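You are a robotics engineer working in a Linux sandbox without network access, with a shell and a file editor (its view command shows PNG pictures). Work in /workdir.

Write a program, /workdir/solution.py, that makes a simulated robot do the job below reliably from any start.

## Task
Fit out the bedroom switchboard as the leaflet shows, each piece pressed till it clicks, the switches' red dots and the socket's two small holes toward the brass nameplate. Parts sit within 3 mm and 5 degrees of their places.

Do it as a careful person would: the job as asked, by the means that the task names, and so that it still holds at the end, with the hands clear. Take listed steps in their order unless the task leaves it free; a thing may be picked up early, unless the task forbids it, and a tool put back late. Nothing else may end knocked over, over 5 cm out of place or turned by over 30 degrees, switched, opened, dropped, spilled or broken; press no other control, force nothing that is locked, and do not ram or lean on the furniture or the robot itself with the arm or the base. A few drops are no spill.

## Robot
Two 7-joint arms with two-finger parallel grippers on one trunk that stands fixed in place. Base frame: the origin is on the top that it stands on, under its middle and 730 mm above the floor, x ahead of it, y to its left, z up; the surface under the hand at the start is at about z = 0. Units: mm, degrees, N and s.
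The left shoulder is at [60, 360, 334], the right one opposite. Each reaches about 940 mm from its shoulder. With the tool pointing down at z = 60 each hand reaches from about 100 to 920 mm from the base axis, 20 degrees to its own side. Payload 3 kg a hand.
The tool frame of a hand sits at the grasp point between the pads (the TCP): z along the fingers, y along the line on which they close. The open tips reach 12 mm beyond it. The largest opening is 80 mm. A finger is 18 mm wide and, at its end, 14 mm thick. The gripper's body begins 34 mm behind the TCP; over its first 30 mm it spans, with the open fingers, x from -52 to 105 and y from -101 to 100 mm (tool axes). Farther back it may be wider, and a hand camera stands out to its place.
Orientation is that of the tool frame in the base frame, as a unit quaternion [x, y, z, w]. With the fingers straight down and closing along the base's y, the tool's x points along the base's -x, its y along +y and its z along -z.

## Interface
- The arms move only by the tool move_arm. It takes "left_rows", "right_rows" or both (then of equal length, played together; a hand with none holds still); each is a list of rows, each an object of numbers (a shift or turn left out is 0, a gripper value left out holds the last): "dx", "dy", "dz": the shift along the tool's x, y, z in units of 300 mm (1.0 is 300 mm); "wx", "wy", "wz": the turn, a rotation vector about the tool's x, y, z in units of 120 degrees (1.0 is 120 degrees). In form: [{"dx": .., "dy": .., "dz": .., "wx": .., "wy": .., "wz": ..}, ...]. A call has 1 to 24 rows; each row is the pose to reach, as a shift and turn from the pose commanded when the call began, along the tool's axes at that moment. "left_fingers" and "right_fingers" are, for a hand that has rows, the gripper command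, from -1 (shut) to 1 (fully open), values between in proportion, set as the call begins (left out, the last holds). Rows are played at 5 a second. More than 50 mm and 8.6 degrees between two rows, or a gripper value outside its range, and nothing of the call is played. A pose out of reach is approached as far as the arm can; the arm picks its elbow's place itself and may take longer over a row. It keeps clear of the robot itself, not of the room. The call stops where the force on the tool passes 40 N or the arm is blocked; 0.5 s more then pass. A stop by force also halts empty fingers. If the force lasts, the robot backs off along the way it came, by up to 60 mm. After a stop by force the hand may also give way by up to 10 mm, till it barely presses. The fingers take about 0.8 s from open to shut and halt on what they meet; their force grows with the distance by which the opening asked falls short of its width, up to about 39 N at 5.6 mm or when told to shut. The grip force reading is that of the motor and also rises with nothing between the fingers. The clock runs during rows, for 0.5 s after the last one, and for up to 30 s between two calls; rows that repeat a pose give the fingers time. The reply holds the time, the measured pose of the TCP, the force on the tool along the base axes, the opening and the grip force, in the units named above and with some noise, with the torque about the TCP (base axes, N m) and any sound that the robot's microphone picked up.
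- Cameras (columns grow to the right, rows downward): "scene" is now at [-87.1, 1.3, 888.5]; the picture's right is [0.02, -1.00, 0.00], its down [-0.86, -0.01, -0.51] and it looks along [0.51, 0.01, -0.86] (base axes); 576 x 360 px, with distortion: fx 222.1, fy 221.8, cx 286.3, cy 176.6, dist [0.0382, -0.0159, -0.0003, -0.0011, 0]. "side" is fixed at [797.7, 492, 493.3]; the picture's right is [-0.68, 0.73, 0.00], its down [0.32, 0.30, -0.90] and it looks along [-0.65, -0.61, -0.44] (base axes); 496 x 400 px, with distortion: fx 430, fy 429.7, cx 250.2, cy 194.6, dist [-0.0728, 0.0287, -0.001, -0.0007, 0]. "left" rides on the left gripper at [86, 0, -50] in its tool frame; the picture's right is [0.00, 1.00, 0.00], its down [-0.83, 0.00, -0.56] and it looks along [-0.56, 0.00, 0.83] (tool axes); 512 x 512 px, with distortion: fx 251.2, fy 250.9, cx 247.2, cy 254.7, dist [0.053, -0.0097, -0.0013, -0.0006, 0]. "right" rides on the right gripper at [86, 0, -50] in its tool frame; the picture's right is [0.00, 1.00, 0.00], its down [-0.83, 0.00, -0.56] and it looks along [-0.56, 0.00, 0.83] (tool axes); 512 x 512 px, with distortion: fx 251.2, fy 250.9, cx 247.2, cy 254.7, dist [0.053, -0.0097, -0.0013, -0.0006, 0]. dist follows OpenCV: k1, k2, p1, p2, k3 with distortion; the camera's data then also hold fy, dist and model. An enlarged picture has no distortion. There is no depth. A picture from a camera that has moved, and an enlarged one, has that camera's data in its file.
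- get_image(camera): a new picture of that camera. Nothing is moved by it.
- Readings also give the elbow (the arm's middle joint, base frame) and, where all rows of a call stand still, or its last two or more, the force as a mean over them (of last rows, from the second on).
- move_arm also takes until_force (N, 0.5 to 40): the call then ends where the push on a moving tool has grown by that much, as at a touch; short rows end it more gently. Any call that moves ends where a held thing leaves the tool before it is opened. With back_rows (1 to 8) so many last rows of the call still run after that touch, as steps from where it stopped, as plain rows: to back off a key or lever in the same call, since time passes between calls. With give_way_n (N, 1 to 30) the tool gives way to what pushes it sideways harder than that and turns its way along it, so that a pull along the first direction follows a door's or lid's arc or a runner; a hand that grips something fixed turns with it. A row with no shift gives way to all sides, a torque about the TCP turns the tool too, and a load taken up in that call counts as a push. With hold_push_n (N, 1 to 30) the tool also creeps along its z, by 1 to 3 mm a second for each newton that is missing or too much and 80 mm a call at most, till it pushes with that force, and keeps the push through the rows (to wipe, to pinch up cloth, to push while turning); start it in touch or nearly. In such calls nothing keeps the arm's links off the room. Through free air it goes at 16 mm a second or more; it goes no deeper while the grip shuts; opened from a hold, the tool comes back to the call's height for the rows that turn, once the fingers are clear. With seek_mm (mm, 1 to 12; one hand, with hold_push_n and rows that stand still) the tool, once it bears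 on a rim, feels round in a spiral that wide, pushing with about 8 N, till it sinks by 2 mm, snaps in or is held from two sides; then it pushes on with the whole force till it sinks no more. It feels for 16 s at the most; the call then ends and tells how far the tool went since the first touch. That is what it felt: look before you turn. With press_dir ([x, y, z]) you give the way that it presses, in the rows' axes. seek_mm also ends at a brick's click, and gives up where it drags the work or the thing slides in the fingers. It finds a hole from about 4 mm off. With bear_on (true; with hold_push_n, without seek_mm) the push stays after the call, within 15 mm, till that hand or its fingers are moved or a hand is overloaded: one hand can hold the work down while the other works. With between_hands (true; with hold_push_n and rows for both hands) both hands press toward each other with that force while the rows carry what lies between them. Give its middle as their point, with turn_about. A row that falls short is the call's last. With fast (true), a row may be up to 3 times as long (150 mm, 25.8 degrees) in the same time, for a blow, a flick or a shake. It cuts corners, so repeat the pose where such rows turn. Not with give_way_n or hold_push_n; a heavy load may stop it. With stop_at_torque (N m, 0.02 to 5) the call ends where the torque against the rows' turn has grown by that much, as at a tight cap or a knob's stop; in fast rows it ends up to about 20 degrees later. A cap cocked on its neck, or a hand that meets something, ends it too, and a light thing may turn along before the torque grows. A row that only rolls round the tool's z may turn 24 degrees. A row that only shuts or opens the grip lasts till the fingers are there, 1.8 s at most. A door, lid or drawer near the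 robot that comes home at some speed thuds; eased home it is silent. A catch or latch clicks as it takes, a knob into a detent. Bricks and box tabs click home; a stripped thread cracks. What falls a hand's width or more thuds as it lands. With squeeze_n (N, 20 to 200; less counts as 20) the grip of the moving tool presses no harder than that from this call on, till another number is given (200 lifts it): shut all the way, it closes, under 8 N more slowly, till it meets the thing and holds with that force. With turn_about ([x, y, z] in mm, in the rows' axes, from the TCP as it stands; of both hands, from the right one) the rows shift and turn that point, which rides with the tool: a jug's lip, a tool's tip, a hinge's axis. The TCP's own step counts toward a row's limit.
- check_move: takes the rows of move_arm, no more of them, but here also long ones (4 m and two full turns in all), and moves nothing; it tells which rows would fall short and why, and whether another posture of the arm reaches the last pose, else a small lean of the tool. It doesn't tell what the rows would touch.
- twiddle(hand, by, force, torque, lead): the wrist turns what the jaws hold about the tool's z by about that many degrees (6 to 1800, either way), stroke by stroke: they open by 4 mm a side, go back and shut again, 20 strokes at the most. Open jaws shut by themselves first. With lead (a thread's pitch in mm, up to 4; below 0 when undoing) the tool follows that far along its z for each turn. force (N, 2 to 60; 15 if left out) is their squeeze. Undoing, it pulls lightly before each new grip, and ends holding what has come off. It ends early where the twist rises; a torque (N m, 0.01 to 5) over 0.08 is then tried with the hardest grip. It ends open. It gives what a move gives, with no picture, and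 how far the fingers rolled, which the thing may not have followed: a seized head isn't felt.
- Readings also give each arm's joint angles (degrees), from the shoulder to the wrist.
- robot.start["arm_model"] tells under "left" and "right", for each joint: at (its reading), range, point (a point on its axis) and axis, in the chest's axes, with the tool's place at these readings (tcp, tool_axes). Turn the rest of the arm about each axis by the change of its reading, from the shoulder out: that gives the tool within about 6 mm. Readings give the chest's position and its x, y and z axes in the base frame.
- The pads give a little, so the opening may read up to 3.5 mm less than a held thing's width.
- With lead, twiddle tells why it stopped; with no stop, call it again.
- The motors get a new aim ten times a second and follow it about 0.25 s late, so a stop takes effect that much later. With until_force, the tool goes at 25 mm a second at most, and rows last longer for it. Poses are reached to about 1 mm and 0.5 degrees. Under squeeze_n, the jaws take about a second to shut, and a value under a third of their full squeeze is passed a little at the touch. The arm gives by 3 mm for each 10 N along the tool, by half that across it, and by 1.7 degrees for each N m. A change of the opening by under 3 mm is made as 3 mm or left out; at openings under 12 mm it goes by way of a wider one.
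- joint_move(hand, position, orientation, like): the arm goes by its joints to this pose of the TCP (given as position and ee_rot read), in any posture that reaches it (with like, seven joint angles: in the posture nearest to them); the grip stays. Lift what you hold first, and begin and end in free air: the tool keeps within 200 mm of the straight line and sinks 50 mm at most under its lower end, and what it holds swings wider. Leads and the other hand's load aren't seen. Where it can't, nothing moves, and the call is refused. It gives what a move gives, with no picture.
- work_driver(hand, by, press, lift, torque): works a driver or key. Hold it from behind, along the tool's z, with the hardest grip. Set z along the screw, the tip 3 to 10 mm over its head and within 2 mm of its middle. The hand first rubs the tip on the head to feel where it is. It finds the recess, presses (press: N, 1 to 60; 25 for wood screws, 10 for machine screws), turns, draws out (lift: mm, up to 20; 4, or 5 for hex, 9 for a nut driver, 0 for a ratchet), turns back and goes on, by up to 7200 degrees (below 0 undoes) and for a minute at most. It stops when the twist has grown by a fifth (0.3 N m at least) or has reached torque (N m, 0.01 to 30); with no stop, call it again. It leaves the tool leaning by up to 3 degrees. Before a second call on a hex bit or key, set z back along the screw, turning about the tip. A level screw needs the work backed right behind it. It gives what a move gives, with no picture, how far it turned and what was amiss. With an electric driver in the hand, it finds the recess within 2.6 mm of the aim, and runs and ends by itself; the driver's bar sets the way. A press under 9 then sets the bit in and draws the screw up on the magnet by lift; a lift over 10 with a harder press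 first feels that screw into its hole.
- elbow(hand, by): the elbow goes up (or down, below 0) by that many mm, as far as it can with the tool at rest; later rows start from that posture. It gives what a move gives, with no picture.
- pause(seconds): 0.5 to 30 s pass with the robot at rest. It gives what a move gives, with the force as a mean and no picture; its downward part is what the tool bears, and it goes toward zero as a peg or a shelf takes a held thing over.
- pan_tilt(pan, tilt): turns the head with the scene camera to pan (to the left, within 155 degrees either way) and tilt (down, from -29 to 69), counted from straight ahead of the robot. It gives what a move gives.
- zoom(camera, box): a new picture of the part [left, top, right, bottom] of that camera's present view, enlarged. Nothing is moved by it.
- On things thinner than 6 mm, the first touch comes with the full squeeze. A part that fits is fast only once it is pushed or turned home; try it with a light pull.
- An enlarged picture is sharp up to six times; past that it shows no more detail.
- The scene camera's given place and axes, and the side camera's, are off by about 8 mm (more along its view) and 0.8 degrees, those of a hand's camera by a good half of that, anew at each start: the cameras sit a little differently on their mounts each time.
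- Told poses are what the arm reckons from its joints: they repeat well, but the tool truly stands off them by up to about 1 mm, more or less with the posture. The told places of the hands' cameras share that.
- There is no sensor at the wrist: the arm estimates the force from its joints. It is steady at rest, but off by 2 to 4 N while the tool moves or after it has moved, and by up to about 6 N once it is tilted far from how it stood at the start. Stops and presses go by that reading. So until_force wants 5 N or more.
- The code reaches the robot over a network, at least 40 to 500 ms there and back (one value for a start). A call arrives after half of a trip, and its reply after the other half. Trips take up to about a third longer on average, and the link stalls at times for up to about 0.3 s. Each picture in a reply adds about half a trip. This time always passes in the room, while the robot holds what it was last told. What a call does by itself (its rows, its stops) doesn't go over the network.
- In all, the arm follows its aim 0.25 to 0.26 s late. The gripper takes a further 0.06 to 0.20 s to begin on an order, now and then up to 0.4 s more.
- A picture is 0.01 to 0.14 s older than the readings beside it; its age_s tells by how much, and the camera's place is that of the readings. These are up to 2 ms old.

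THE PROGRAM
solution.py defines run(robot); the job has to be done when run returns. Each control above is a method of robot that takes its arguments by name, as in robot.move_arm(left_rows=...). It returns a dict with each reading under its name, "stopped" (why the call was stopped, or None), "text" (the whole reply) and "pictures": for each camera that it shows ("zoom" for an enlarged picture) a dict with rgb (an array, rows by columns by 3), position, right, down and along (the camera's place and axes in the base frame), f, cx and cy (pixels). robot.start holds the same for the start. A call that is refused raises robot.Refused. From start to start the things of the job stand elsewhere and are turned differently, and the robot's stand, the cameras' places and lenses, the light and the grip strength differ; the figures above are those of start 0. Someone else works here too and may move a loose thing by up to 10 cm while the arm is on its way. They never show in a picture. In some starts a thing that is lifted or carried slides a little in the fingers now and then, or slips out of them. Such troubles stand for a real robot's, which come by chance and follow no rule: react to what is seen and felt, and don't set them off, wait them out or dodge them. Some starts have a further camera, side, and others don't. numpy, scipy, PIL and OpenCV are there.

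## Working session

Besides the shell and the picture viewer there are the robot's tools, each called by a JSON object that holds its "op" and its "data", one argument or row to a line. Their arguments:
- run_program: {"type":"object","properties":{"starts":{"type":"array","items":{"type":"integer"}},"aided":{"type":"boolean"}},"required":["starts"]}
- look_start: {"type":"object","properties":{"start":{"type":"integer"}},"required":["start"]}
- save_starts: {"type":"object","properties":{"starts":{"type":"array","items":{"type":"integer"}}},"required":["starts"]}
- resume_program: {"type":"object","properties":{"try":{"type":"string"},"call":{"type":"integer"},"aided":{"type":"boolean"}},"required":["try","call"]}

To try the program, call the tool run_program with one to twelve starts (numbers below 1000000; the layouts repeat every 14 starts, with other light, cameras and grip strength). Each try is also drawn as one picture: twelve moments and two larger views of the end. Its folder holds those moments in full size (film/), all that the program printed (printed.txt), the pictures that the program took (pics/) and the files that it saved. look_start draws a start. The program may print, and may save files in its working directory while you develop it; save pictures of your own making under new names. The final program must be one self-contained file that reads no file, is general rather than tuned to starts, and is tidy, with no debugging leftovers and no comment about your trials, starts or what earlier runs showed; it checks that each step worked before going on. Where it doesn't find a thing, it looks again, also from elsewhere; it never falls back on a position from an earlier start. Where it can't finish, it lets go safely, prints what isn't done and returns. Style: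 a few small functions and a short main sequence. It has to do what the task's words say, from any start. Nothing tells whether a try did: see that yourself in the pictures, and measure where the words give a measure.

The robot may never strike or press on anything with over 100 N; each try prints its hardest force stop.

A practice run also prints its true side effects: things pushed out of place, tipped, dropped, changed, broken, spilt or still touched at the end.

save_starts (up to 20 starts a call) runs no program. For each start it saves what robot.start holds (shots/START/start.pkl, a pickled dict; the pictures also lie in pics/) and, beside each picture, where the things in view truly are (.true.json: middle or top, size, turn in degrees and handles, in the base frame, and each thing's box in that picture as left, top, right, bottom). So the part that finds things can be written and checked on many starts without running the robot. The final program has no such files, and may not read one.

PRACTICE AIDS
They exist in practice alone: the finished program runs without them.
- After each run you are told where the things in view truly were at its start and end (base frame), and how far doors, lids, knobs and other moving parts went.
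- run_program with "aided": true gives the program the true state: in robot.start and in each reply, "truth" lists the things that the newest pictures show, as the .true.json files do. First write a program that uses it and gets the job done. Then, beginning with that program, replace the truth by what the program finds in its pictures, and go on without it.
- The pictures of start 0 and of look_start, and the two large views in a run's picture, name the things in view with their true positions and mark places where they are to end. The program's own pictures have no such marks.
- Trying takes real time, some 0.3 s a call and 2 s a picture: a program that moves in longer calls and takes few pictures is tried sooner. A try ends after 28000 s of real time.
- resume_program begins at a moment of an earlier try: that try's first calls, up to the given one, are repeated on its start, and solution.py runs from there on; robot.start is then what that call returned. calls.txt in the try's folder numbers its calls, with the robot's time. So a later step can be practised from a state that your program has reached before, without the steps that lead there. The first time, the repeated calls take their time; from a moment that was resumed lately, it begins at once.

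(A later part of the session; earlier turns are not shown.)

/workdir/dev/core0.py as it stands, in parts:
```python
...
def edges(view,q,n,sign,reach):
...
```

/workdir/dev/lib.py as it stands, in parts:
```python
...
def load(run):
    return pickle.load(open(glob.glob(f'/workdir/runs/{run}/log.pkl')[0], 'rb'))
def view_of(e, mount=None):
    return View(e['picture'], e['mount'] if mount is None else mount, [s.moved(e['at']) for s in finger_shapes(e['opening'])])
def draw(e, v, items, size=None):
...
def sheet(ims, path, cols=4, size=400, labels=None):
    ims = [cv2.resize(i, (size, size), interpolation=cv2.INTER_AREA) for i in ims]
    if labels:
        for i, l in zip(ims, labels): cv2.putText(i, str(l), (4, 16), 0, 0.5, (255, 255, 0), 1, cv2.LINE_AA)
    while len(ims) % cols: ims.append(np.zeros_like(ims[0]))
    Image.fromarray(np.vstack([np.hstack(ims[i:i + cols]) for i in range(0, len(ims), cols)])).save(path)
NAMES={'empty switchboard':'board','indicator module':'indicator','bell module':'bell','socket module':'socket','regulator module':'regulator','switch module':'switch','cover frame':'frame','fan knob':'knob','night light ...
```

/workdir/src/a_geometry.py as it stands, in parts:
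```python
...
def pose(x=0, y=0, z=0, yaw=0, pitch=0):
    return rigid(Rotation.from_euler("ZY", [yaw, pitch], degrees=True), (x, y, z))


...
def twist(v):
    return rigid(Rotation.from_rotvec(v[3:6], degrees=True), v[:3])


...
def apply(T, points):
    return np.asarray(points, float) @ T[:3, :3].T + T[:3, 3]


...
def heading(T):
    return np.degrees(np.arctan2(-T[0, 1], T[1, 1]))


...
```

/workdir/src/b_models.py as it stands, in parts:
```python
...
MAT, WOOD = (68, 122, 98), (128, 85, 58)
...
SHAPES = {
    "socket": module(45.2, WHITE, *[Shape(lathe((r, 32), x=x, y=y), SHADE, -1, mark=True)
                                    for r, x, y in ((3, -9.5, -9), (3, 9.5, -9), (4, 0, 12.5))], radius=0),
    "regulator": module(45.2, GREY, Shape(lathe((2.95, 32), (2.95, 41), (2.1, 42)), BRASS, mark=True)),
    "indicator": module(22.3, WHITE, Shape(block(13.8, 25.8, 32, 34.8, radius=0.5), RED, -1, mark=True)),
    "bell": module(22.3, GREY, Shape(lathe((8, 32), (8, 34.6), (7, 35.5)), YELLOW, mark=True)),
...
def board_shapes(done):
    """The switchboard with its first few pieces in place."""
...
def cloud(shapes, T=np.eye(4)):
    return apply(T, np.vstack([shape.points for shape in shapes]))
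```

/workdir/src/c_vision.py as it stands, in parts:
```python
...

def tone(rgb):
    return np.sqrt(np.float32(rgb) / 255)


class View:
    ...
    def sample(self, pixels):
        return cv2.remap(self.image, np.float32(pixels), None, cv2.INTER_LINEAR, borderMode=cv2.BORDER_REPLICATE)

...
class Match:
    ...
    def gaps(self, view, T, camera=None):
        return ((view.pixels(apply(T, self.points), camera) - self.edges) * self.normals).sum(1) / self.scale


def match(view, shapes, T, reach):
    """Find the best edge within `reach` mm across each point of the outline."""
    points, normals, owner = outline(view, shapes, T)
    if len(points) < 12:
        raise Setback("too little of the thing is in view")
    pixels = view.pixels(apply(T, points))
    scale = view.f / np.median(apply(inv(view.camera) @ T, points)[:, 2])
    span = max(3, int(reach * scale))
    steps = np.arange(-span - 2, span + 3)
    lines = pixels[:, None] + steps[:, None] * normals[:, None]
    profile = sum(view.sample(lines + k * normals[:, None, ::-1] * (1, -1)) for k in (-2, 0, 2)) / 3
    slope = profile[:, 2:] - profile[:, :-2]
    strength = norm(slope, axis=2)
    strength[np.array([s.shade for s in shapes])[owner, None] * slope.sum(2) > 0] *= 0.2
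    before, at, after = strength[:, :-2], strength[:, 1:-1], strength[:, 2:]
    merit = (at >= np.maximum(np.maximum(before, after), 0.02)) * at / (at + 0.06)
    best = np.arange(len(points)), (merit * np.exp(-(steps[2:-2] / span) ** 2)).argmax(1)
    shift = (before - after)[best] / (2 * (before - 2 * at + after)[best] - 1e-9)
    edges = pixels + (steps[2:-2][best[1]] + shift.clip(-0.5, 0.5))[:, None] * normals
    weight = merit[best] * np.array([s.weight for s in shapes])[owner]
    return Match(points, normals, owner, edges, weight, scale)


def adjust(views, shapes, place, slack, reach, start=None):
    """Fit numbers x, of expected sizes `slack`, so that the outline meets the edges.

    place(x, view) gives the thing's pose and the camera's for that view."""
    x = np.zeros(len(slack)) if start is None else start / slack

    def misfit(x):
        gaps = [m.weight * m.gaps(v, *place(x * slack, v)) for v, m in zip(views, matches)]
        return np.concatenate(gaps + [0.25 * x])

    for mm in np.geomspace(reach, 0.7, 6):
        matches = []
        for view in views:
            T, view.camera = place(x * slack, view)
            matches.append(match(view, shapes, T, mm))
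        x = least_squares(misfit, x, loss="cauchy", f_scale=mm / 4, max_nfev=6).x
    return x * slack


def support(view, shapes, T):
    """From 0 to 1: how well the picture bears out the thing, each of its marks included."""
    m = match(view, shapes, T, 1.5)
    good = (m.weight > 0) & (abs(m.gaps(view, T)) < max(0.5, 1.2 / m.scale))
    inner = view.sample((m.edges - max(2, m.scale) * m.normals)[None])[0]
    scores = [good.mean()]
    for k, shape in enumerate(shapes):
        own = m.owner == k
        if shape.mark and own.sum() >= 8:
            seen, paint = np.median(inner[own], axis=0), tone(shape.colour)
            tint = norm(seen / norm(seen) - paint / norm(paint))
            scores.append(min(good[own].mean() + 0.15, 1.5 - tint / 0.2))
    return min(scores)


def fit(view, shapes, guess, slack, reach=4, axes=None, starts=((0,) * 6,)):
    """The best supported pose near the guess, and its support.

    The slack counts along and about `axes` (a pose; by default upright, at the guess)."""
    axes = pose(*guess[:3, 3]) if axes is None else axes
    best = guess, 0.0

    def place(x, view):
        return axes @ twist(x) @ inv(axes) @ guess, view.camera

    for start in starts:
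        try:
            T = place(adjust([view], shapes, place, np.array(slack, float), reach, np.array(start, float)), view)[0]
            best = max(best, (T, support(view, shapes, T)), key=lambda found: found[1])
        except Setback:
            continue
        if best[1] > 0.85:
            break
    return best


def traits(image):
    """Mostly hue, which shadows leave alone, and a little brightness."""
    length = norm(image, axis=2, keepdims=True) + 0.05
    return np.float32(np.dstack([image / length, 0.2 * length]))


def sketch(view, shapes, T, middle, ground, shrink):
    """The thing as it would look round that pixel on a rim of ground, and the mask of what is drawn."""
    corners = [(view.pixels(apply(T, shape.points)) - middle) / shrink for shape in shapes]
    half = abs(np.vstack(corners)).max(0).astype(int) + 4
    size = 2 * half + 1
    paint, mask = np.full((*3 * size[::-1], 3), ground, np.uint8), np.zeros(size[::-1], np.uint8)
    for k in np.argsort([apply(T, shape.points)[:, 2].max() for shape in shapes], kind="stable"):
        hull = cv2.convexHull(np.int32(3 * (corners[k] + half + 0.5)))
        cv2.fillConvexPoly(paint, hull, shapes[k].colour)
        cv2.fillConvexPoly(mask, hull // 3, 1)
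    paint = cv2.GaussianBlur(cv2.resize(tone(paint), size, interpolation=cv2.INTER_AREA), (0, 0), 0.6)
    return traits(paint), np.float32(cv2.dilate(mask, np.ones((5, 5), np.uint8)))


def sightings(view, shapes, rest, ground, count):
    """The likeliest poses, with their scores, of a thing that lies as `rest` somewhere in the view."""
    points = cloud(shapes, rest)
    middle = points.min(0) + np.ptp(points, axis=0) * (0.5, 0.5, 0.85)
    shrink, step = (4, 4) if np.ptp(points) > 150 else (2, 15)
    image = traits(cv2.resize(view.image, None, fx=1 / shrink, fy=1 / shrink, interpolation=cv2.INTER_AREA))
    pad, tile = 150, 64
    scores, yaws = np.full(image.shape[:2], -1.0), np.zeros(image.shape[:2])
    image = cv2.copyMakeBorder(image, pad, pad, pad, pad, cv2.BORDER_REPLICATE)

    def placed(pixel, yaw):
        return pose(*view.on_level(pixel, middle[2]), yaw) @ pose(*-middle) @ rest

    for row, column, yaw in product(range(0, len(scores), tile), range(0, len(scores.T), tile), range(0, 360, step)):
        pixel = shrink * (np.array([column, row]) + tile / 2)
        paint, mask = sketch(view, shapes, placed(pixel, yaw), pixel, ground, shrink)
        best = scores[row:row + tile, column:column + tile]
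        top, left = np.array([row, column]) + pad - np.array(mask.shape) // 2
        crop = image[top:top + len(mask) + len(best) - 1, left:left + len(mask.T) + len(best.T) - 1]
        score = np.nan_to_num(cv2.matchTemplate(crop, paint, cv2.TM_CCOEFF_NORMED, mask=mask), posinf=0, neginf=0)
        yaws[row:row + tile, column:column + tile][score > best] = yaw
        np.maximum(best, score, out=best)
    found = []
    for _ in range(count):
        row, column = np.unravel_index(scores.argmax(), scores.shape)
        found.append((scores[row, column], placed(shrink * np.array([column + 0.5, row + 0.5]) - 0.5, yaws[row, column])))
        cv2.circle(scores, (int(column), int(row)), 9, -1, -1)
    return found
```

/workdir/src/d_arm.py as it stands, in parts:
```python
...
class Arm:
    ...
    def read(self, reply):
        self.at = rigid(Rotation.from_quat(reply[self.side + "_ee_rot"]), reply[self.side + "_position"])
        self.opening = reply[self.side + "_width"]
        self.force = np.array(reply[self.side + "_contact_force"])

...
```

View /workdir/pics/a.png

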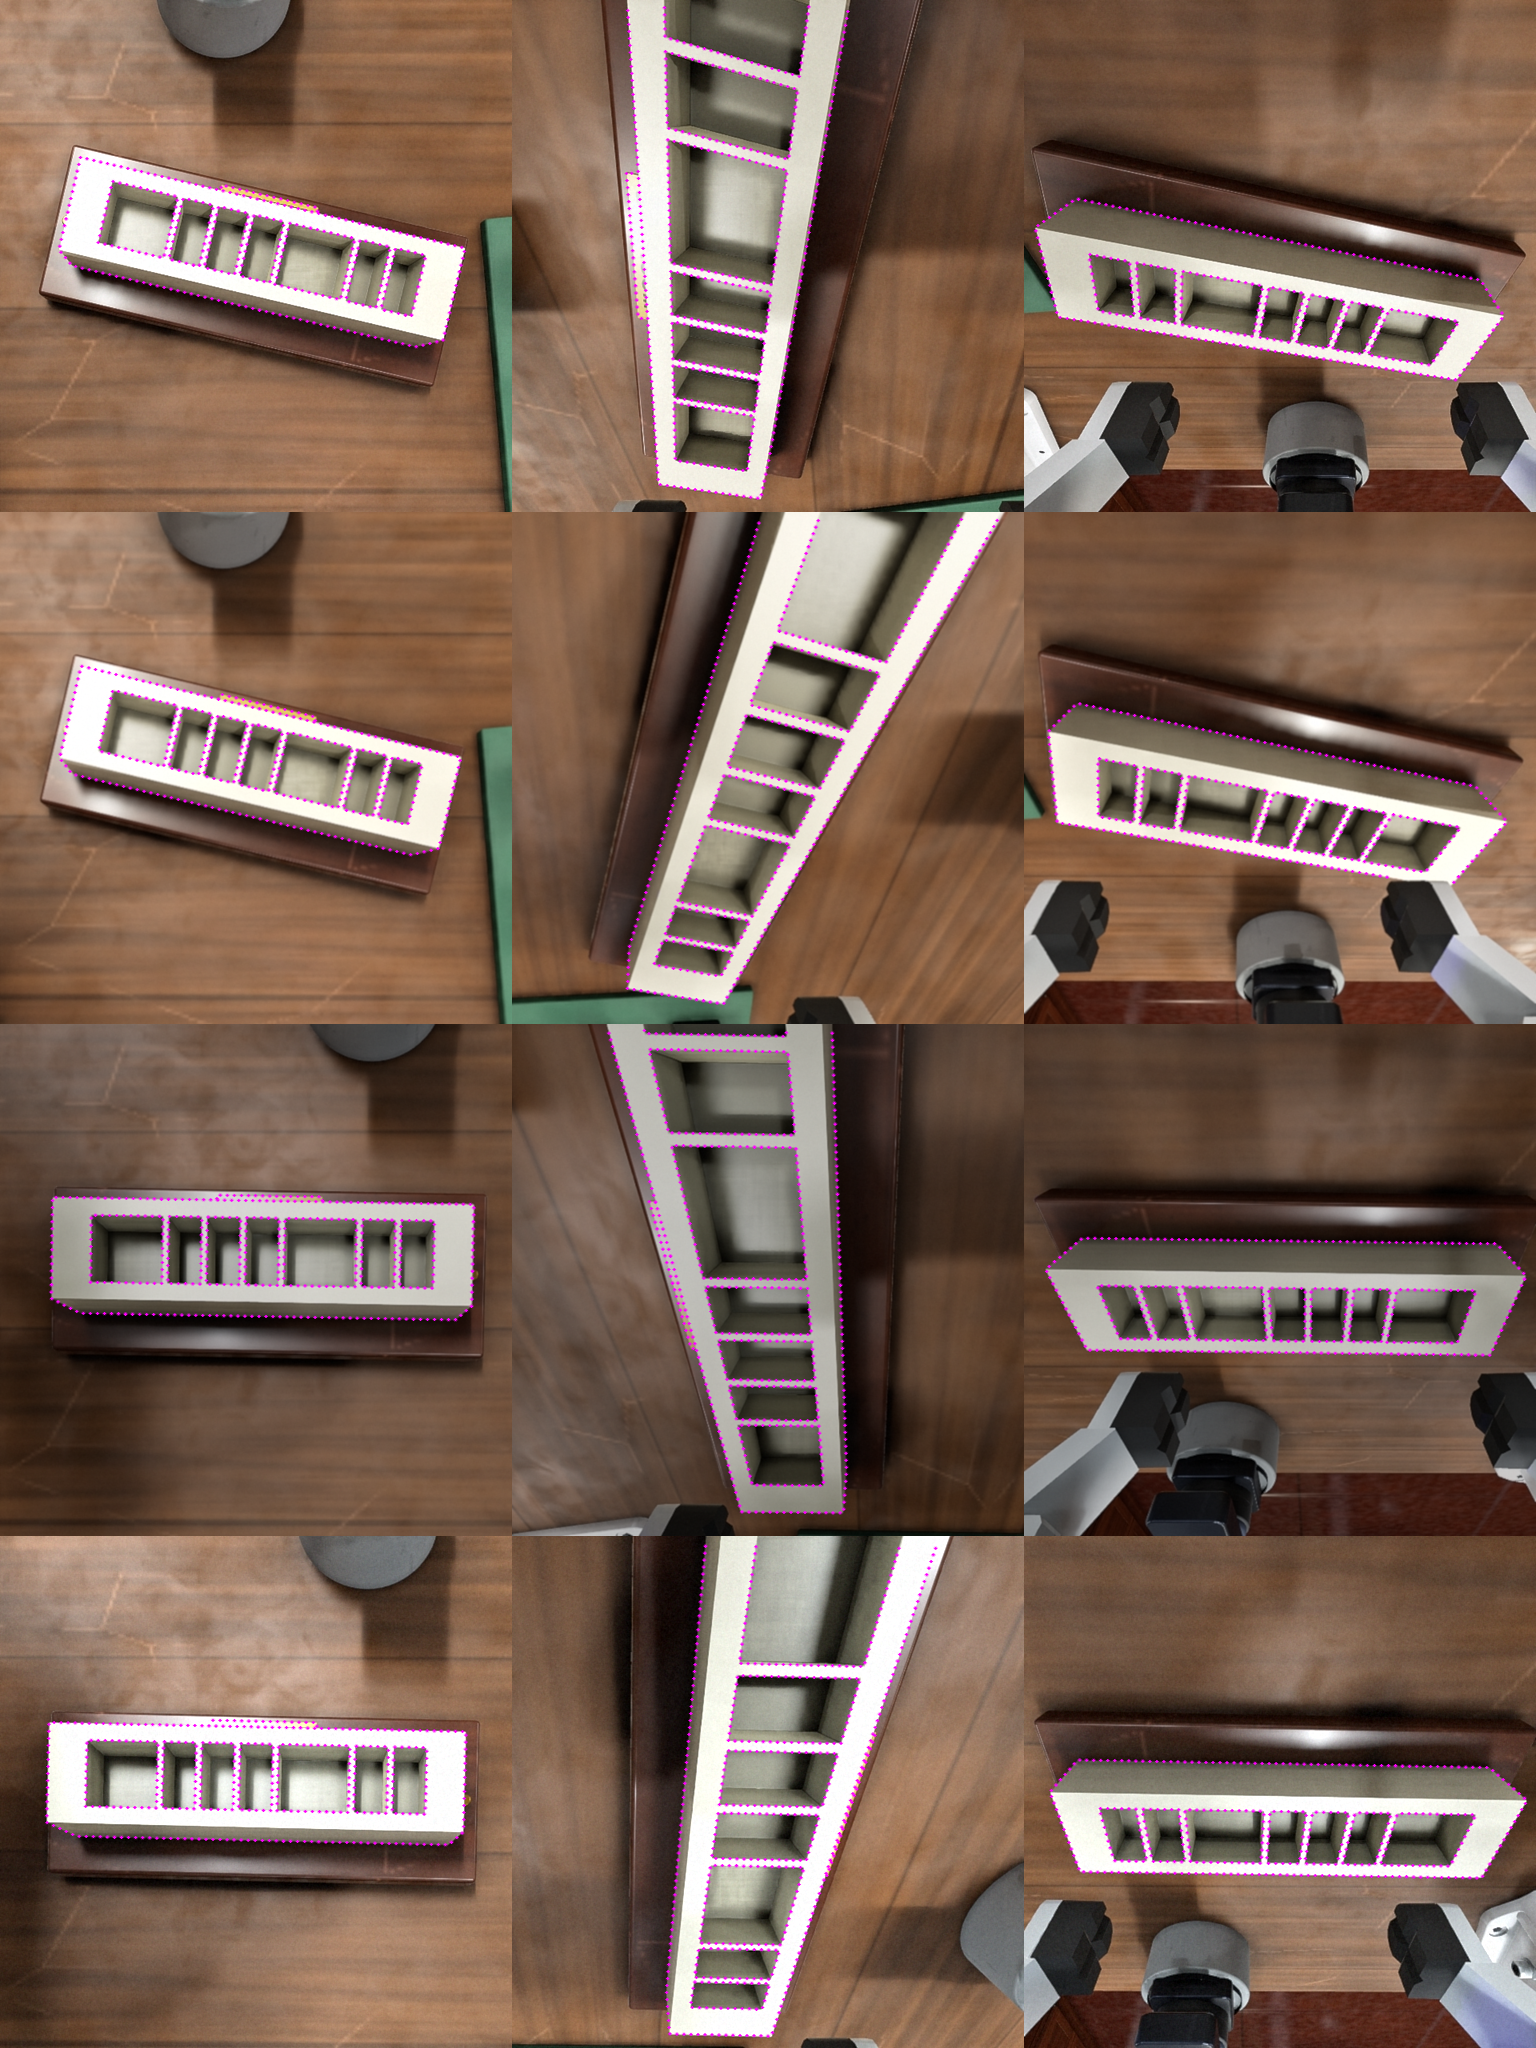

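```bash
cd /workdir && python3 - <<'EOF'
s=open('src/c_vision.py').read()
i=s.index('def adjust('); j=s.index('def support(')
s=s[:i]+s[j:]
i=s.index('def fit('); j=s.index('def traits(')
s=s[:i]+'''def refine(view, shapes, guess, slack, axes, start, reach):
    """Shift and turn the guess, by about `slack` along and about `axes`, till its outline meets the edges."""
    def moved(x):
        return axes @ twist(x * slack) @ inv(axes) @ guess

    x = np.array(start) / slack
    for mm in np.geomspace(reach, 0.7, 5):
        m = match(view, shapes, moved(x), mm)
        x = least_squares(lambda x: np.r_[m.weight * m.gaps(view, moved(x)), 0.25 * x], x,
                          loss="cauchy", f_scale=mm / 4, max_nfev=6).x
    return moved(x)


def fit(view, shapes, guess, slack, axes=None):
    """The best supported pose near the guess, and its support."""
    slack = np.array(slack, float)
    axes = pose(*apply(guess, cloud(shapes).mean(0))) if axes is None else axes
    best = guess, 0.0
    for start in [np.zeros(6)] + [k * row for k in (1, -1, 2, -2) for row in np.diag(slack) if row.max() >= 3]:
        try:
            T = refine(view, shapes, guess, slack, axes, start, np.clip(slack[:3].max(), 1.5, 4))
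            best = max(best, (T, support(view, shapes, T)), key=lambda found: found[1])
        except Setback:
            continue
        if best[1] > 0.88:
            break
    return best


'''+s[j:]
s=s.replace('''    for k in np.argsort([apply(T, shape.points)[:, 2].max() for shape in shapes], kind="stable"):
        hull = cv2.convexHull(np.int32(3 * (corners[k] + half + 0.5)))
        cv2.fillConvexPoly(paint, hull, shapes[k].colour)
        cv2.fillConvexPoly(mask, hull // 3, 1)
''','''    heights = [apply(T, shape.points)[:, 2] for shape in shapes]
    for k in np.argsort([z.max() for z in heights], kind="stable"):
        spots, top = np.int32(3 * (corners[k] + half + 0.5)), heights[k] >= heights[k].max() - 6
        cv2.fillConvexPoly(mask, cv2.convexHull(spots // 3), 1)
        cv2.fillConvexPoly(paint, cv2.convexHull(spots), np.multiply(shapes[k].colour, 0.55))
        cv2.fillConvexPoly(paint, cv2.convexHull(spots[top]), shapes[k].colour)
''')
open('src/c_vision.py','w').write(s)
EOF
cat > dev/t4.py <<'EOF'
exec(open('/workdir/dev/lib.py').read())
M={}
f2=lambda xs:' '.join(f'{x:.2f}' for x in xs)
for s in (1,4,6,11):
    L=load(f'008_start{s}')
    for side,k in (('left',1),('right',3)):
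        full=[e for e in L if 'thing' not in e and 'cal' not in e][k]
        shapes=board_shapes(0)
        t0=time.time(); c=sightings(view_of(full),shapes,pose(),WOOD,3); t1=time.time()-t0
        z=[e for e in L if e['side']==side and e.get('thing',{}).get('name')=='empty switchboard'][-1]
        tr=z['thing']
        res=[fit(view_of(full),shapes,q[1]@pose(yaw=a),[5,5,4,1,1,2],) for q in c for a in (0,180)]
        B,sup=max(res,key=lambda r:r[1])
        print(s,side,f'{t1:.1f}s',f2(x[0] for x in c),'|',f2(r[1] for r in res),c[0][1][:2,3],B[:3,3],round(heading(B),1),tr['centre'],tr['yaw'])
        es=[z]+[e for e in L if e['side']==side and 'cal' in e]; views=[view_of(e) for e in es]
        fits=[fit(v,shapes,B,[6,6,6,1,1,1.5]) for v in views]
        ms=[match(v,shapes,T,1) for v,(T,_) in zip(views,fits)]
        B0=pose(*B[:2,3],0,heading(B))
        def misfit(x):
            return np.concatenate([m.weight*m.gaps(v,B0@pose(x[6],x[7],0,x[8]),v.told@twist(x[:6])) for v,m in zip(views,ms)]+[0.1*x[:3],0.5*x[3:6]])
        r=least_squares(misfit,np.zeros(9),loss='soft_l1',f_scale=.3); x=r.x
        print('    ',f2(f[1] for f in fits),x[:6],(B0@pose(x[6],x[7],0,x[8]))[:2,3],np.median(abs(r.fun)).round(2))
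        M[s,side]=twist(x[:6])
pickle.dump(M,open('dev/mounts008.pkl','wb'))
EOF
python3 dev/t4.py
cat > dev/t5.py <<'EOF'
exec(open('/workdir/dev/lib.py').read())
M=pickle.load(open('dev/mounts008.pkl','rb'))
ims=[];lab=[]
for s in (1,4,6,11):
    L=load(f'008_start{s}'); full=[e for e in L if 'thing' not in e and 'cal' not in e]
    truth=[t for e in L for t in e['truth']]
    for kind,shapes in SHAPES.items():
        e=full[2] if kind in('frame','knob','light') else full[0]
        v=view_of(e,M[s,e['side']])
        tr=np.array([t['centre'][:2] for t in truth if NAMES.get(t['name'])==kind])
        t0=time.time(); c=sightings(v,shapes,pose(z=8),MAT,5 if kind=='switch' else 3); line=f'{s} {kind:9s} {time.time()-t0:.1f}s'
        for sc,T in c:
            turns=(0,90,180,270) if kind in('socket','regulator') else (0,180)
            F,sup=max((fit(v,shapes,T@pose(yaw=a),[3,3,4,1,1,5]) for a in turns),key=lambda r:r[1])
            good=norm(tr-T[:2,3],axis=1).min()<12
            line+=f' | {sc:.2f} {sup:.2f}'+('*' if good else ' ')
            zs=[z for z in L if z['side']==e['side'] and 'thing' in z and norm(z['thing']['centre'][:2]-T[:2,3])<12 and np.allclose(z['at'],e['at'])]
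            if zs:
                zv=view_of(zs[0],M[s,e['side']]); rs=[fit(zv,shapes,F@pose(yaw=a),[3,3,4,1,1,5]) for a in turns]
                F,sup=max(rs,key=lambda r:r[1]); t=zs[0]['thing']
                line+=' z'+'/'.join(f'{r[1]:.2f}' for r in rs)
                if good:
                    line+=f" d{np.r_[F[:2,3]-t['centre'][:2],F[2,3]-t['foot_top_z'][0],(heading(F)-t['yaw']+180)%360-180].round(1)}"
                    ims.append(draw(zs[0],zv,[(shapes,F)])); lab.append(f'{s} {kind} {sup:.2f}')
        print(line,flush=True)
sheet(ims,'pics/a.png',8,250,lab)
EOF
python3 dev/t5.py
```

```text
1 left 4.6s 0.70 0.56 0.55 | 0.99 0.83 0.69 0.72 0.28 0.24 [207.85  18.76] [209.58  20.12   1.71] -103.3 [209.0, 20.0, 26.0] -103.0
     0.99 0.97 0.99 [ 0.82 -1.56  1.83  0.01 -0.12  0.04] [208.45  20.34] 0.06
1 right 4.7s 0.72 0.57 0.55 | 0.94 0.76 0.31 0.19 0.61 0.66 [204.49  13.46] [207.09  19.89   0.83] -103.3 [209.0, 20.0, 26.0] -103.0
     0.97 0.95 0.97 [-0.56  1.22 -0.29 -0.4   0.34 -0.65] [209.82  20.34] 0.11
4 left 4.7s 0.73 0.56 0.54 | 0.93 0.80 0.24 0.17 0.23 0.26 [189.32 -63.03] [194.93 -63.6    7.32] -91.1 [202.0, -70.0, 26.0] -91.0
     0.97 0.97 0.45 [-30.22   8.39   4.46   2.37   6.15  -4.53] [190.52 -69.62] 0.54
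4 right 4.7s 0.76 0.57 0.56 | 0.92 0.79 0.26 0.19 0.31 0.37 [199.66 -66.68] [203.38 -67.15   4.65] -91.5 [202.0, -70.0, 26.0] -91.0
     0.93 0.94 0.99 [ 0.2   0.26  4.88  0.18 -0.25 -0.15] [202.56 -68.45] 0.07
6 left 5.0s 0.69 0.69 0.56 | 0.93 0.81 0.27 0.32 0.18 0.24 [ 205.29 -135.1 ] [ 212.25 -133.55    5.76] -80.8 [217.0, -129.0, 26.0] -80.0
     0.97 0.99 0.62 [ 1.91  3.35  5.46 -0.39 -0.12  1.5 ] [ 215.22 -129.04] 0.12
6 right 5.1s 0.71 0.60 0.58 | 0.93 0.86 0.45 0.48 0.28 0.18 [ 211.81 -135.53] [ 213.56 -134.43    0.24] -80.4 [217.0, -129.0, 26.0] -80.0
     0.96 1.00 1.00 [ 3.25  0.78 -0.24 -0.11  0.33 -0.39] [ 216.15 -129.56] 0.06
11 left 5.0s 0.74 0.57 0.57 | 0.97 0.81 0.35 0.34 0.26 0.20 [206.76 -69.82] [209.2  -69.91  -2.6 ] -91.9 [208.0, -68.0, 26.0] -92.0
     0.99 0.98 1.00 [ 1.01 -0.78 -2.91  0.05  0.1  -0.51] [208.73 -69.08] 0.05
11 right 5.1s 0.79 0.57 0.56 | 0.95 0.80 0.27 0.17 0.37 0.33 [206.94 -59.32] [210.86 -61.11   3.58] -91.8 [208.0, -68.0, 26.0] -92.0
     0.96 0.64 1.00 [-9.41 -2.12  1.94 -0.1   0.58 -1.  ] [209.1  -68.88] 0.11
1 socket    3.8s | 0.89 0.78* z1.00/0.15/0.15/0.15 d[0.5 0.  0.8 0.1] | 0.81 0.41  z0.36/0.15/0.15/0.15 | 0.53 0.00 
1 regulator 4.0s | 0.70 1.00* z0.78/0.90/0.78/0.90 d[   0.5    0.8   -0.1 -179.9] | 0.57 0.23  z0.23/0.23/0.23/0.23 | 0.49 0.50  z0.38/0.41/0.38/0.41
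1 indicator 3.5s | 0.83 0.01* z0.53/0.53 d[   0.4    0.8   -0.5 -179.9] | 0.60 0.00  z0.00/0.00 | 0.49 0.00 
1 bell      3.6s | 0.87 0.95* z0.94/0.94 d[ -10.8   -1.   -16.9 -178.4] | 0.62 0.35  z0.35/0.35 | 0.44 0.33 
1 switch    3.6s | 0.87 0.41* z0.73/0.00 d[0.1 1.1 0.7 0.1] | 0.86 0.80* z1.00/0.00 d[ 0.5  0.4  1.1 -0. ] | 0.83 0.24  z0.43/0.00 | 0.74 0.00* z0.14/0.00 d[0.5 0.  0.7 0.1] | 0.61 0.00 
1 frame     3.9s | 0.58 0.88* z0.81/0.81 d[-2.7  1.7 -0.6  0.8] | 0.37 0.74  | 0.36 0.72 
1 knob      3.3s | 0.90 1.00* z1.00/1.00 d[ 1.8 -1.2 -0.9 60.1] | 0.41 0.56  | 0.40 0.17 
1 light     4.0s | 0.80 0.93* z1.00/1.00 d[   2.5    2.5    0.5 -179.4] | 0.41 0.00  | 0.34 0.00 
4 socket    3.9s | 0.82 0.65  | 0.78 0.37  z0.21/0.15/0.15/0.15 | 0.59 0.00 
4 regulator 4.1s | 0.68 0.91* z0.92/0.78/0.92/0.78 d[-5.1  9.7 -5.7 94.8] | 0.57 0.22  | 0.48 0.00 
4 indicator 3.7s | 0.93 0.52  | 0.55 0.00  | 0.54 0.00  z0.00/0.00
4 bell      3.6s | 0.77 0.79* z0.89/0.89 d[ -13.4    2.8   -2.6 -175.5] | 0.66 0.34  | 0.47 0.14 
4 switch    3.8s | 0.87 0.83  | 0.85 0.57  | 0.72 0.00* z0.00/0.00 d[-2.9  0.6 -0.   0. ] | 0.70 0.54  | 0.61 0.00 
4 frame     4.3s | 0.59 0.90* z0.86/0.86 d[  1.2   1.   -0.7 179.8] | 0.38 0.64  | 0.36 0.72 
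4 knob      3.5s | 0.79 1.00* z0.94/0.94 d[ 1.   2.1  4.  90.7] | 0.37 0.56  | 0.37 0.62 
4 light     4.3s | 0.40 0.00  | 0.39 0.85* z0.94/0.94 d[  1.    0.7  -0.1 179.8] | 0.35 0.12 
6 socket    4.3s | 0.82 0.65* z1.00/0.15/0.15/0.15 d[ 0.1 -2.5  0.1 -2.1] | 0.81 0.36  z0.34/0.17/0.15/0.15 | 0.65 0.44 
6 regulator 4.4s | 0.78 0.96* z0.82/0.79/0.82/0.79 d[ -3.   -4.    0.7 177.9] | 0.54 0.22  z0.23/0.23/0.23/0.23 | 0.53 0.22 
6 indicator 3.9s | 0.93 1.00* z1.00/1.00 d[  0.4  -7.6  -0.2 177.8] | 0.56 0.15  | 0.52 0.00  z0.04/0.04
6 bell      4.0s | 0.66 0.26  z0.23/0.29 | 0.63 0.51* z0.82/0.82 d[ -3.   -1.4  -2.1 177.9] | 0.51 0.03  z0.32/0.32
6 switch    4.2s | 0.87 0.65* z0.34/0.00 d[  4.2 -39.5 -61.9  -4.2] | 0.73 0.01* z0.25/0.00 d[-7.9 -9.1 -3.4  6.3] | 0.73 0.00* z0.24/0.00 d[-4.2 -0.3 -1.6 -2.9] | 0.67 0.00  z0.00/0.00 | 0.62 0.65  z0.65/0.46
6 frame     4.3s | 0.61 0.88* z0.82/0.82 d[  6.4  -7.9 -16.    0.3] | 0.45 0.70  | 0.39 0.77 
6 knob      3.5s | 0.70 1.00* z0.87/0.87 d[ -1.8  -6.  -12.1  83.2] | 0.39 0.50  | 0.37 0.44 
6 light     4.3s | 0.75 0.88* z0.73/0.73 d[  7.7 -10.1  -2.2  88.7] | 0.40 0.25  | 0.36 0.00 
11 socket    4.2s | 0.85 1.00* z1.00/0.15/0.21/0.15 d[-0.2  0.4  1.   0.1] | 0.80 0.36  z0.33/0.22/0.18/0.15 | 0.55 0.00 
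11 regulator 4.4s | 0.70 0.87* z0.82/0.80/0.82/0.80 d[   1.6   -0.6   -1.  -179.8] | 0.53 0.24  z0.25/0.21/0.25/0.25 | 0.46 0.40  z0.20/0.22/0.19/0.22
11 indicator 3.8s | 0.96 0.99* z1.00/1.00 d[  -0.4    0.6    0.5 -179.9] | 0.55 0.00  z0.00/0.00 | 0.53 0.00 
11 bell      3.8s | 0.79 0.86* z0.92/0.92 d[   0.6   -1.8   -0.7 -179.8] | 0.67 0.16  z0.05/0.05 | 0.48 0.25 
11 switch    4.0s | 0.86 0.85* z0.90/0.00 d[0.7 1.  0.2 0.2] | 0.86 0.62* z1.00/0.00 d[-0.4 -1.   0.9  0.1] | 0.70 0.00* z0.00/0.00 d[-0.2 -2.7 -0.   4. ] | 0.66 0.65  z0.46/0.34 | 0.62 0.00  z0.00/0.00
11 frame     4.1s | 0.60 0.92* z0.89/0.89 d[   1.4    1.3    0.6 -178.8] | 0.38 0.72  | 0.31 0.49 
11 knob      3.3s | 0.83 1.00* z0.91/0.91 d[ 2.7  2.7  5.9 78.7] | 0.38 0.00  | 0.38 0.56 
11 light     4.0s | 0.65 0.94* z0.98/0.98 d[   1.8    3.4   -0.7 -178.9] | 0.43 0.29  | 0.34 0.15 
```

View /workdir/pics/a.png

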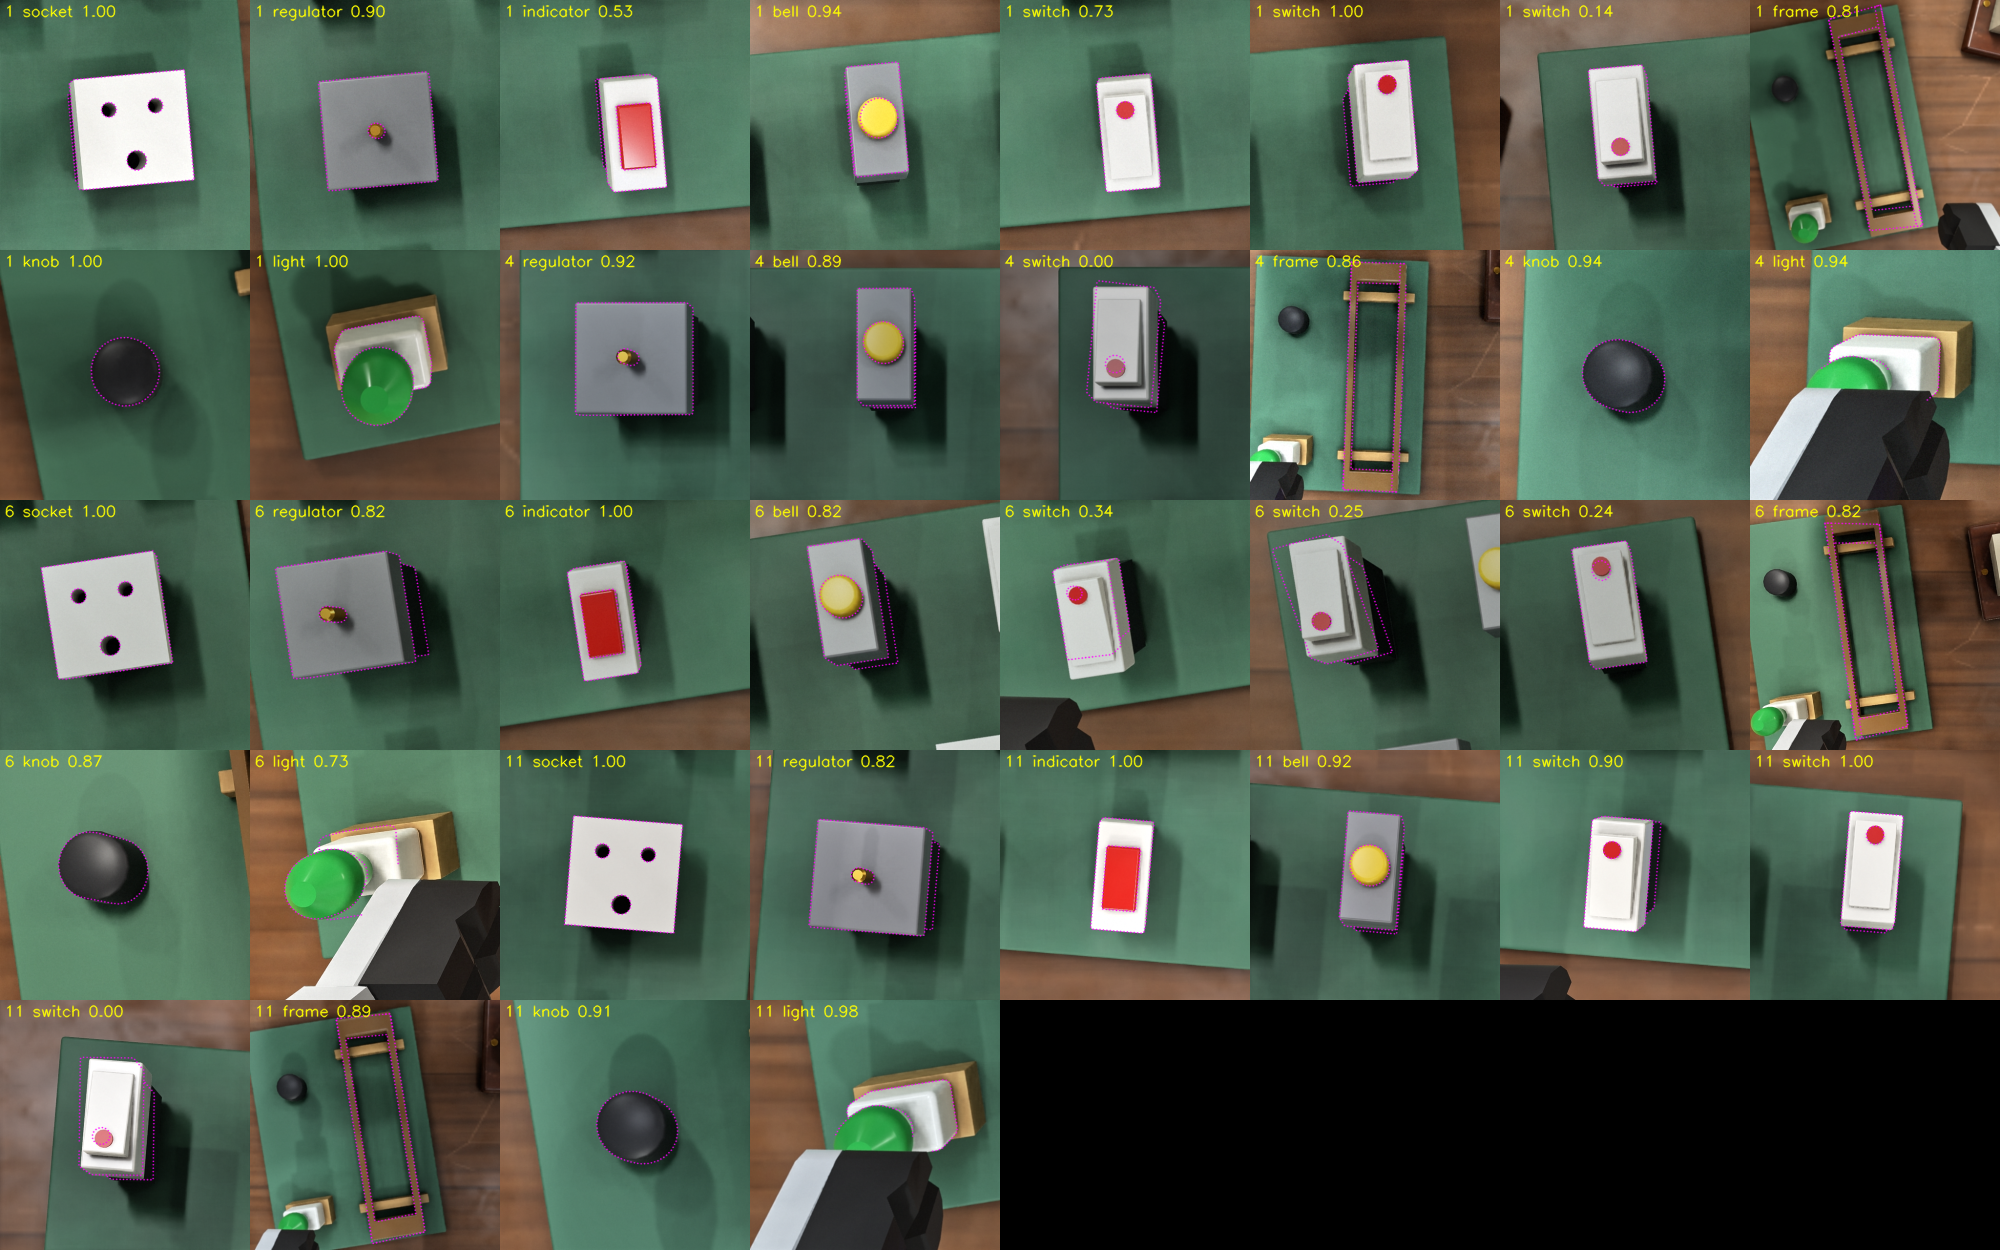

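```bash
cd /workdir && python3 - <<'EOF'
s=open('src/c_vision.py').read()
i=s.index('def support('); j=s.index('def traits(')
s=s[:i]+'''def tint_gap(seen, colour):
    """How far a seen tone is from a paint's hue, allowing for glare."""
    paints = tone([np.add(colour, glare * np.subtract(255, colour)) for glare in (0, 0.15, 0.3, 0.5)])
    return norm(seen / norm(seen) - paints / norm(paints, axis=1)[:, None], axis=1).min()


def support(view, shapes, T):
    """From 0 to 1: how well the picture bears out the thing, each of its marks included."""
    m = match(view, shapes, T, 1.5)
    good = (m.weight > 0) & (abs(m.gaps(view, T)) < max(0.5, 1.2 / m.scale))
    inner = view.sample((m.edges - max(2, 1.3 * m.scale) * m.normals)[None])[0]
    scores = [good.mean()]
    for k, shape in enumerate(shapes):
        own = m.owner == k
        if shape.mark and own.sum() >= 8:
            scores += [good[own].mean() + 0.2, 1.6 - 5 * tint_gap(np.median(inner[own], axis=0), shape.colour)]
    return min(scores)


def refine(view, shapes, guess, slack, axes, start):
    """Shift and turn the guess, by about `slack` along and about `axes`, till its outline meets the edges."""
    def moved(x):
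        return axes @ twist(x * slack) @ inv(axes) @ guess

    def misfit(x):
        gaps = m.gaps(view, moved(x))
        damped = m.weight * gaps / np.sqrt(1 + (4 * gaps / reach) ** 2)
        return np.r_[damped * 1500 * m.scale / view.f / np.sqrt(len(gaps)), x]

    x = start / slack
    for reach in np.geomspace(np.clip(slack[:3].max(), 1.5, 4), 0.8, 5):
        m = match(view, shapes, moved(x), reach)
        x = least_squares(misfit, x, max_nfev=6).x
    return moved(x)


def fit(view, shapes, guess, slack, axes=None):
    """The best supported pose near the guess, and its support."""
    slack = np.array(slack, float)
    axes = pose(*apply(guess, cloud(shapes).mean(0))) if axes is None else axes
    ladders = [4 * np.arange(-(size // 4), size // 4 + 1) for size in slack]
    best = guess, 0.0
    for start in sorted(product(*ladders), key=lambda start: norm(start / slack))[:40]:
        try:
            T = refine(view, shapes, guess, slack, axes, np.array(start))
            best = max(best, (T, support(view, shapes, T)), key=lambda found: found[1])
        except Setback:
            continue
        if best[1] > 0.88:
            break
    return best


'''+s[j:]
s=s.replace('''    shift = (before - after)[best] / (2 * (before - 2 * at + after)[best] - 1e-9)
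    edges = pixels + (steps[2:-2][best[1]] + shift.clip(-0.5, 0.5))[:, None] * normals
''','''    shift = (before - after)[best] / (2 * (before - 2 * at + after)[best] - 1e-9)
    edges = pixels + (steps[2:-2][best[1]] + shift.clip(-0.5, 0.5))[:, None] * normals
''')
s=s.replace("return np.sqrt(np.float32(rgb) / 255)","return (np.float32(rgb) / 255) ** GAMMA[0]")
s=s.replace("def tone(","GAMMA = [0.5]\ndef tone(")
s=s.replace("def sightings(view, shapes, rest, ground, count):","def sightings(view, shapes, rest, ground, count, span=360):").replace("range(0, 360, step)","range(0, span, step)")
open('src/c_vision.py','w').write(s)
s=open('dev/t4.py').read()
s=s.replace("[6,6,6,1,1,1.5]","[12,12,3.9,1,1,1.5]").replace("sightings(view_of(full),shapes,pose(),WOOD,3)","sightings(view_of(full),shapes,pose(),WOOD,1,180)").replace("[5,5,4,1,1,2]","[6,6,3.9,1,1,2]")
open('dev/t4.py','w').write(s)
EOF
python3 dev/t4.py
cat > dev/t6.py <<'EOF'
exec(open('/workdir/dev/lib.py').read())
M=pickle.load(open('dev/mounts008.pkl','rb'))
for g in (.5,1,1.6):
  GAMMA[0]=g; print('gamma',g)
  for s in (1,4,6,11):
    L=load(f'008_start{s}'); out={}
    for z in L:
        t=z.get('thing')
        if t and t['name'] in NAMES and NAMES[t['name']]!='board' and abs(z['at'][1,3]+30)>50:
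            kind=NAMES[t['name']]; T=pose(*t['centre'][:2],t['foot_top_z'][0],t['yaw'])
            F,sup=fit(view_of(z,M[s,z['side']]),SHAPES[kind],T,[3,3,3.9,1,1,3]); F2,_=fit(view_of(z,M[s,z['side']]),SHAPES[kind],T,[30,30,30,1,1,3]) if 0 else (refine(view_of(z,M[s,z['side']]),SHAPES[kind],F,np.array([50,50,50,1,1,3.]),pose(*F[:3,3]),np.zeros(6)),0)
            out.setdefault(kind,[]).append(f'{F[2,3]-T[2,3]:.1f}/{F2[2,3]-T[2,3]:.1f}({sup:.2f})')
    print(s,' '.join(f"{k[:3]} {' '.join(v)}" for k,v in out.items()))
EOF
python3 dev/t6.py
```

```text
1 left 2.5s 0.66 | 0.63 0.90 [207.85  14.23] [209.08  19.45   0.1 ] -103.3 [209.0, 20.0, 26.0] -103.0
     0.98 0.97 0.99 [ 0.8  -1.55  1.83  0.01 -0.12  0.03] [208.44  20.33] 0.06
1 right 2.5s 0.67 | 0.51 0.63 [204.49  13.46] [205.43  14.91  -0.25] -103.6 [209.0, 20.0, 26.0] -103.0
     0.98 0.94 0.97 [-0.56  1.23 -0.29 -0.39  0.34 -0.64] [209.82  20.35] 0.12
4 left 2.5s 0.68 | 0.46 0.56 [189.32 -63.03] [191.93 -62.39  -0.48] -91.7 [202.0, -70.0, 26.0] -91.0
     0.46 0.97 0.45 [-5.35  2.96  5.49 -0.53  0.38 -1.18] [201.47 -69.56] 0.09
4 right 2.5s 0.71 | 0.67 0.80 [199.66 -66.68] [201.38 -67.86   0.02] -91.6 [202.0, -70.0, 26.0] -91.0
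     0.71 0.94 0.94 [ 0.16  0.3   4.86  0.19 -0.24 -0.19] [202.57 -68.49] 0.08
6 left 2.6s 0.69 | 0.09 0.06 [582.59 -37.  ] [582.55 -37.14  -0.01] 4.0 [217.0, -129.0, 26.0] -80.0
gamma 0.5
1 ind 0.4/0.6(1.00) bel -0.0/-0.1(0.99) soc 0.5/0.9(1.00) reg 0.0/0.2(0.95) swi 0.5/1.1(1.00) -0.0/0.6(0.93) 0.2/0.7(1.00) fra 0.0/-0.5(0.62) kno 0.1/-2.3(0.18) lig -0.1/0.0(0.40)
4 ind -0.1/-1.3(0.17) bel 0.0/0.2(0.23) soc 0.0/-0.7(0.03) reg -0.0/-2.9(0.02) swi 0.0/2.8(0.01) -0.1/-4.0(0.20) 0.0/0.2(0.01) fra -0.3/-0.6(0.74) kno -0.6/-10.6(0.47) lig -0.2/0.1(0.84)
6 ind -0.1/-0.4(0.34) bel 0.6/0.2(0.44) soc 0.7/0.3(0.88) reg -0.0/0.9(0.10) swi -0.1/0.8(0.89) 0.4/-0.2(0.33) 0.0/0.3(0.05) fra 0.0/-1.0(0.76) kno -1.1/-12.7(0.65) lig 0.3/-1.0(0.94)
11 ind 0.1/0.6(1.00) bel -0.2/-1.0(0.83) soc 0.5/0.9(1.00) reg -0.0/-0.7(0.86) swi 0.5/0.8(1.00) -0.1/-0.1(0.83) -0.0/0.4(0.90) fra -0.1/-0.6(0.69) kno -0.0/-10.8(0.10) lig -0.1/-0.4(0.37)
gamma 1
1 ind 0.4/0.4(1.00) bel -0.1/-0.4(0.97) soc 0.4/0.8(1.00) reg -0.2/-0.3(0.95) swi 0.4/0.8(0.99) -0.1/0.2(0.93) 0.2/0.4(1.00) fra 0.1/-0.6(0.62) kno 0.0/-2.1(0.17) lig -0.1/-0.3(0.45)
4 ind 0.0/-2.5(0.00) bel 0.0/-0.8(0.21) soc 0.0/-0.2(0.02) reg 0.0/-3.3(0.00) swi 0.0/2.3(0.01) -0.1/-3.1(0.18) 0.0/0.1(0.00) fra -0.3/-0.7(0.75) kno -0.6/-10.2(0.45) lig -0.2/0.0(0.84)
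6 ind 0.0/-0.5(0.00) bel 0.6/0.1(0.40) soc 0.6/-0.1(0.98) reg 0.0/0.8(0.07) swi -0.1/0.4(0.90) 0.4/0.0(0.29) -0.0/0.1(0.04) fra 0.0/-0.9(0.72) kno -1.1/2.0(0.65) lig 0.2/-0.9(0.94)
11 ind 0.1/0.6(1.00) bel -0.2/-1.7(0.82) soc 0.4/0.8(1.00) reg -0.0/-1.9(0.81) swi 0.4/0.6(0.98) -0.1/-0.3(0.80) -0.0/0.3(0.90) fra -0.3/-0.8(0.78) kno 0.0/-10.2(0.10) lig -0.1/3.7(0.40)
gamma 1.6
1 ind 0.3/0.3(1.00) bel -0.1/-0.8(0.95) soc 0.3/0.6(1.00) reg -0.4/-0.9(0.95) swi 0.3/0.5(0.95) -0.2/-0.1(0.92) 0.1/0.1(1.00) fra 0.1/-0.7(0.55) kno 0.0/-1.0(0.09) lig -0.1/-0.7(0.28)
4 ind 0.0/-1.5(0.00) bel 0.0/-1.5(0.19) soc 0.0/-0.6(0.00) reg 0.0/-3.5(0.00) swi 0.0/0.8(0.00) -0.1/0.4(0.17) 0.0/0.3(0.00) fra -0.3/-0.8(0.71) kno -0.1/-2.2(0.30) lig -0.2/-0.1(0.84)
6 ind 0.0/-0.5(0.00) bel 0.1/0.3(0.30) soc 0.7/-0.6(0.84) reg 0.0/0.9(0.06) swi -0.1/0.0(0.87) 0.0/0.6(0.00) 0.0/-0.2(0.00) fra 0.0/-1.0(0.65) kno -1.1/2.3(0.66) lig 0.2/-0.9(0.95)
11 ind 0.1/0.5(1.00) bel -0.2/-2.6(0.80) soc 0.4/0.8(1.00) reg -0.1/-2.5(0.76) swi 0.4/0.4(0.92) -0.2/-0.5(0.79) -0.1/0.2(0.87) fra -0.3/-0.9(0.75) kno -0.0/1.2(0.07) lig -0.1/3.5(0.44)Traceback (most recent call last):
  File "/workdir/dev/t4.py", line 17, in <module>
    ms=[match(v,shapes,T,1) for v,(T,_) in zip(views,fits)]
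        ~~~~~^^^^^^^^^^^^^^
  File "<string>", line 253, in match
Setback: too little of the thing is in view
```

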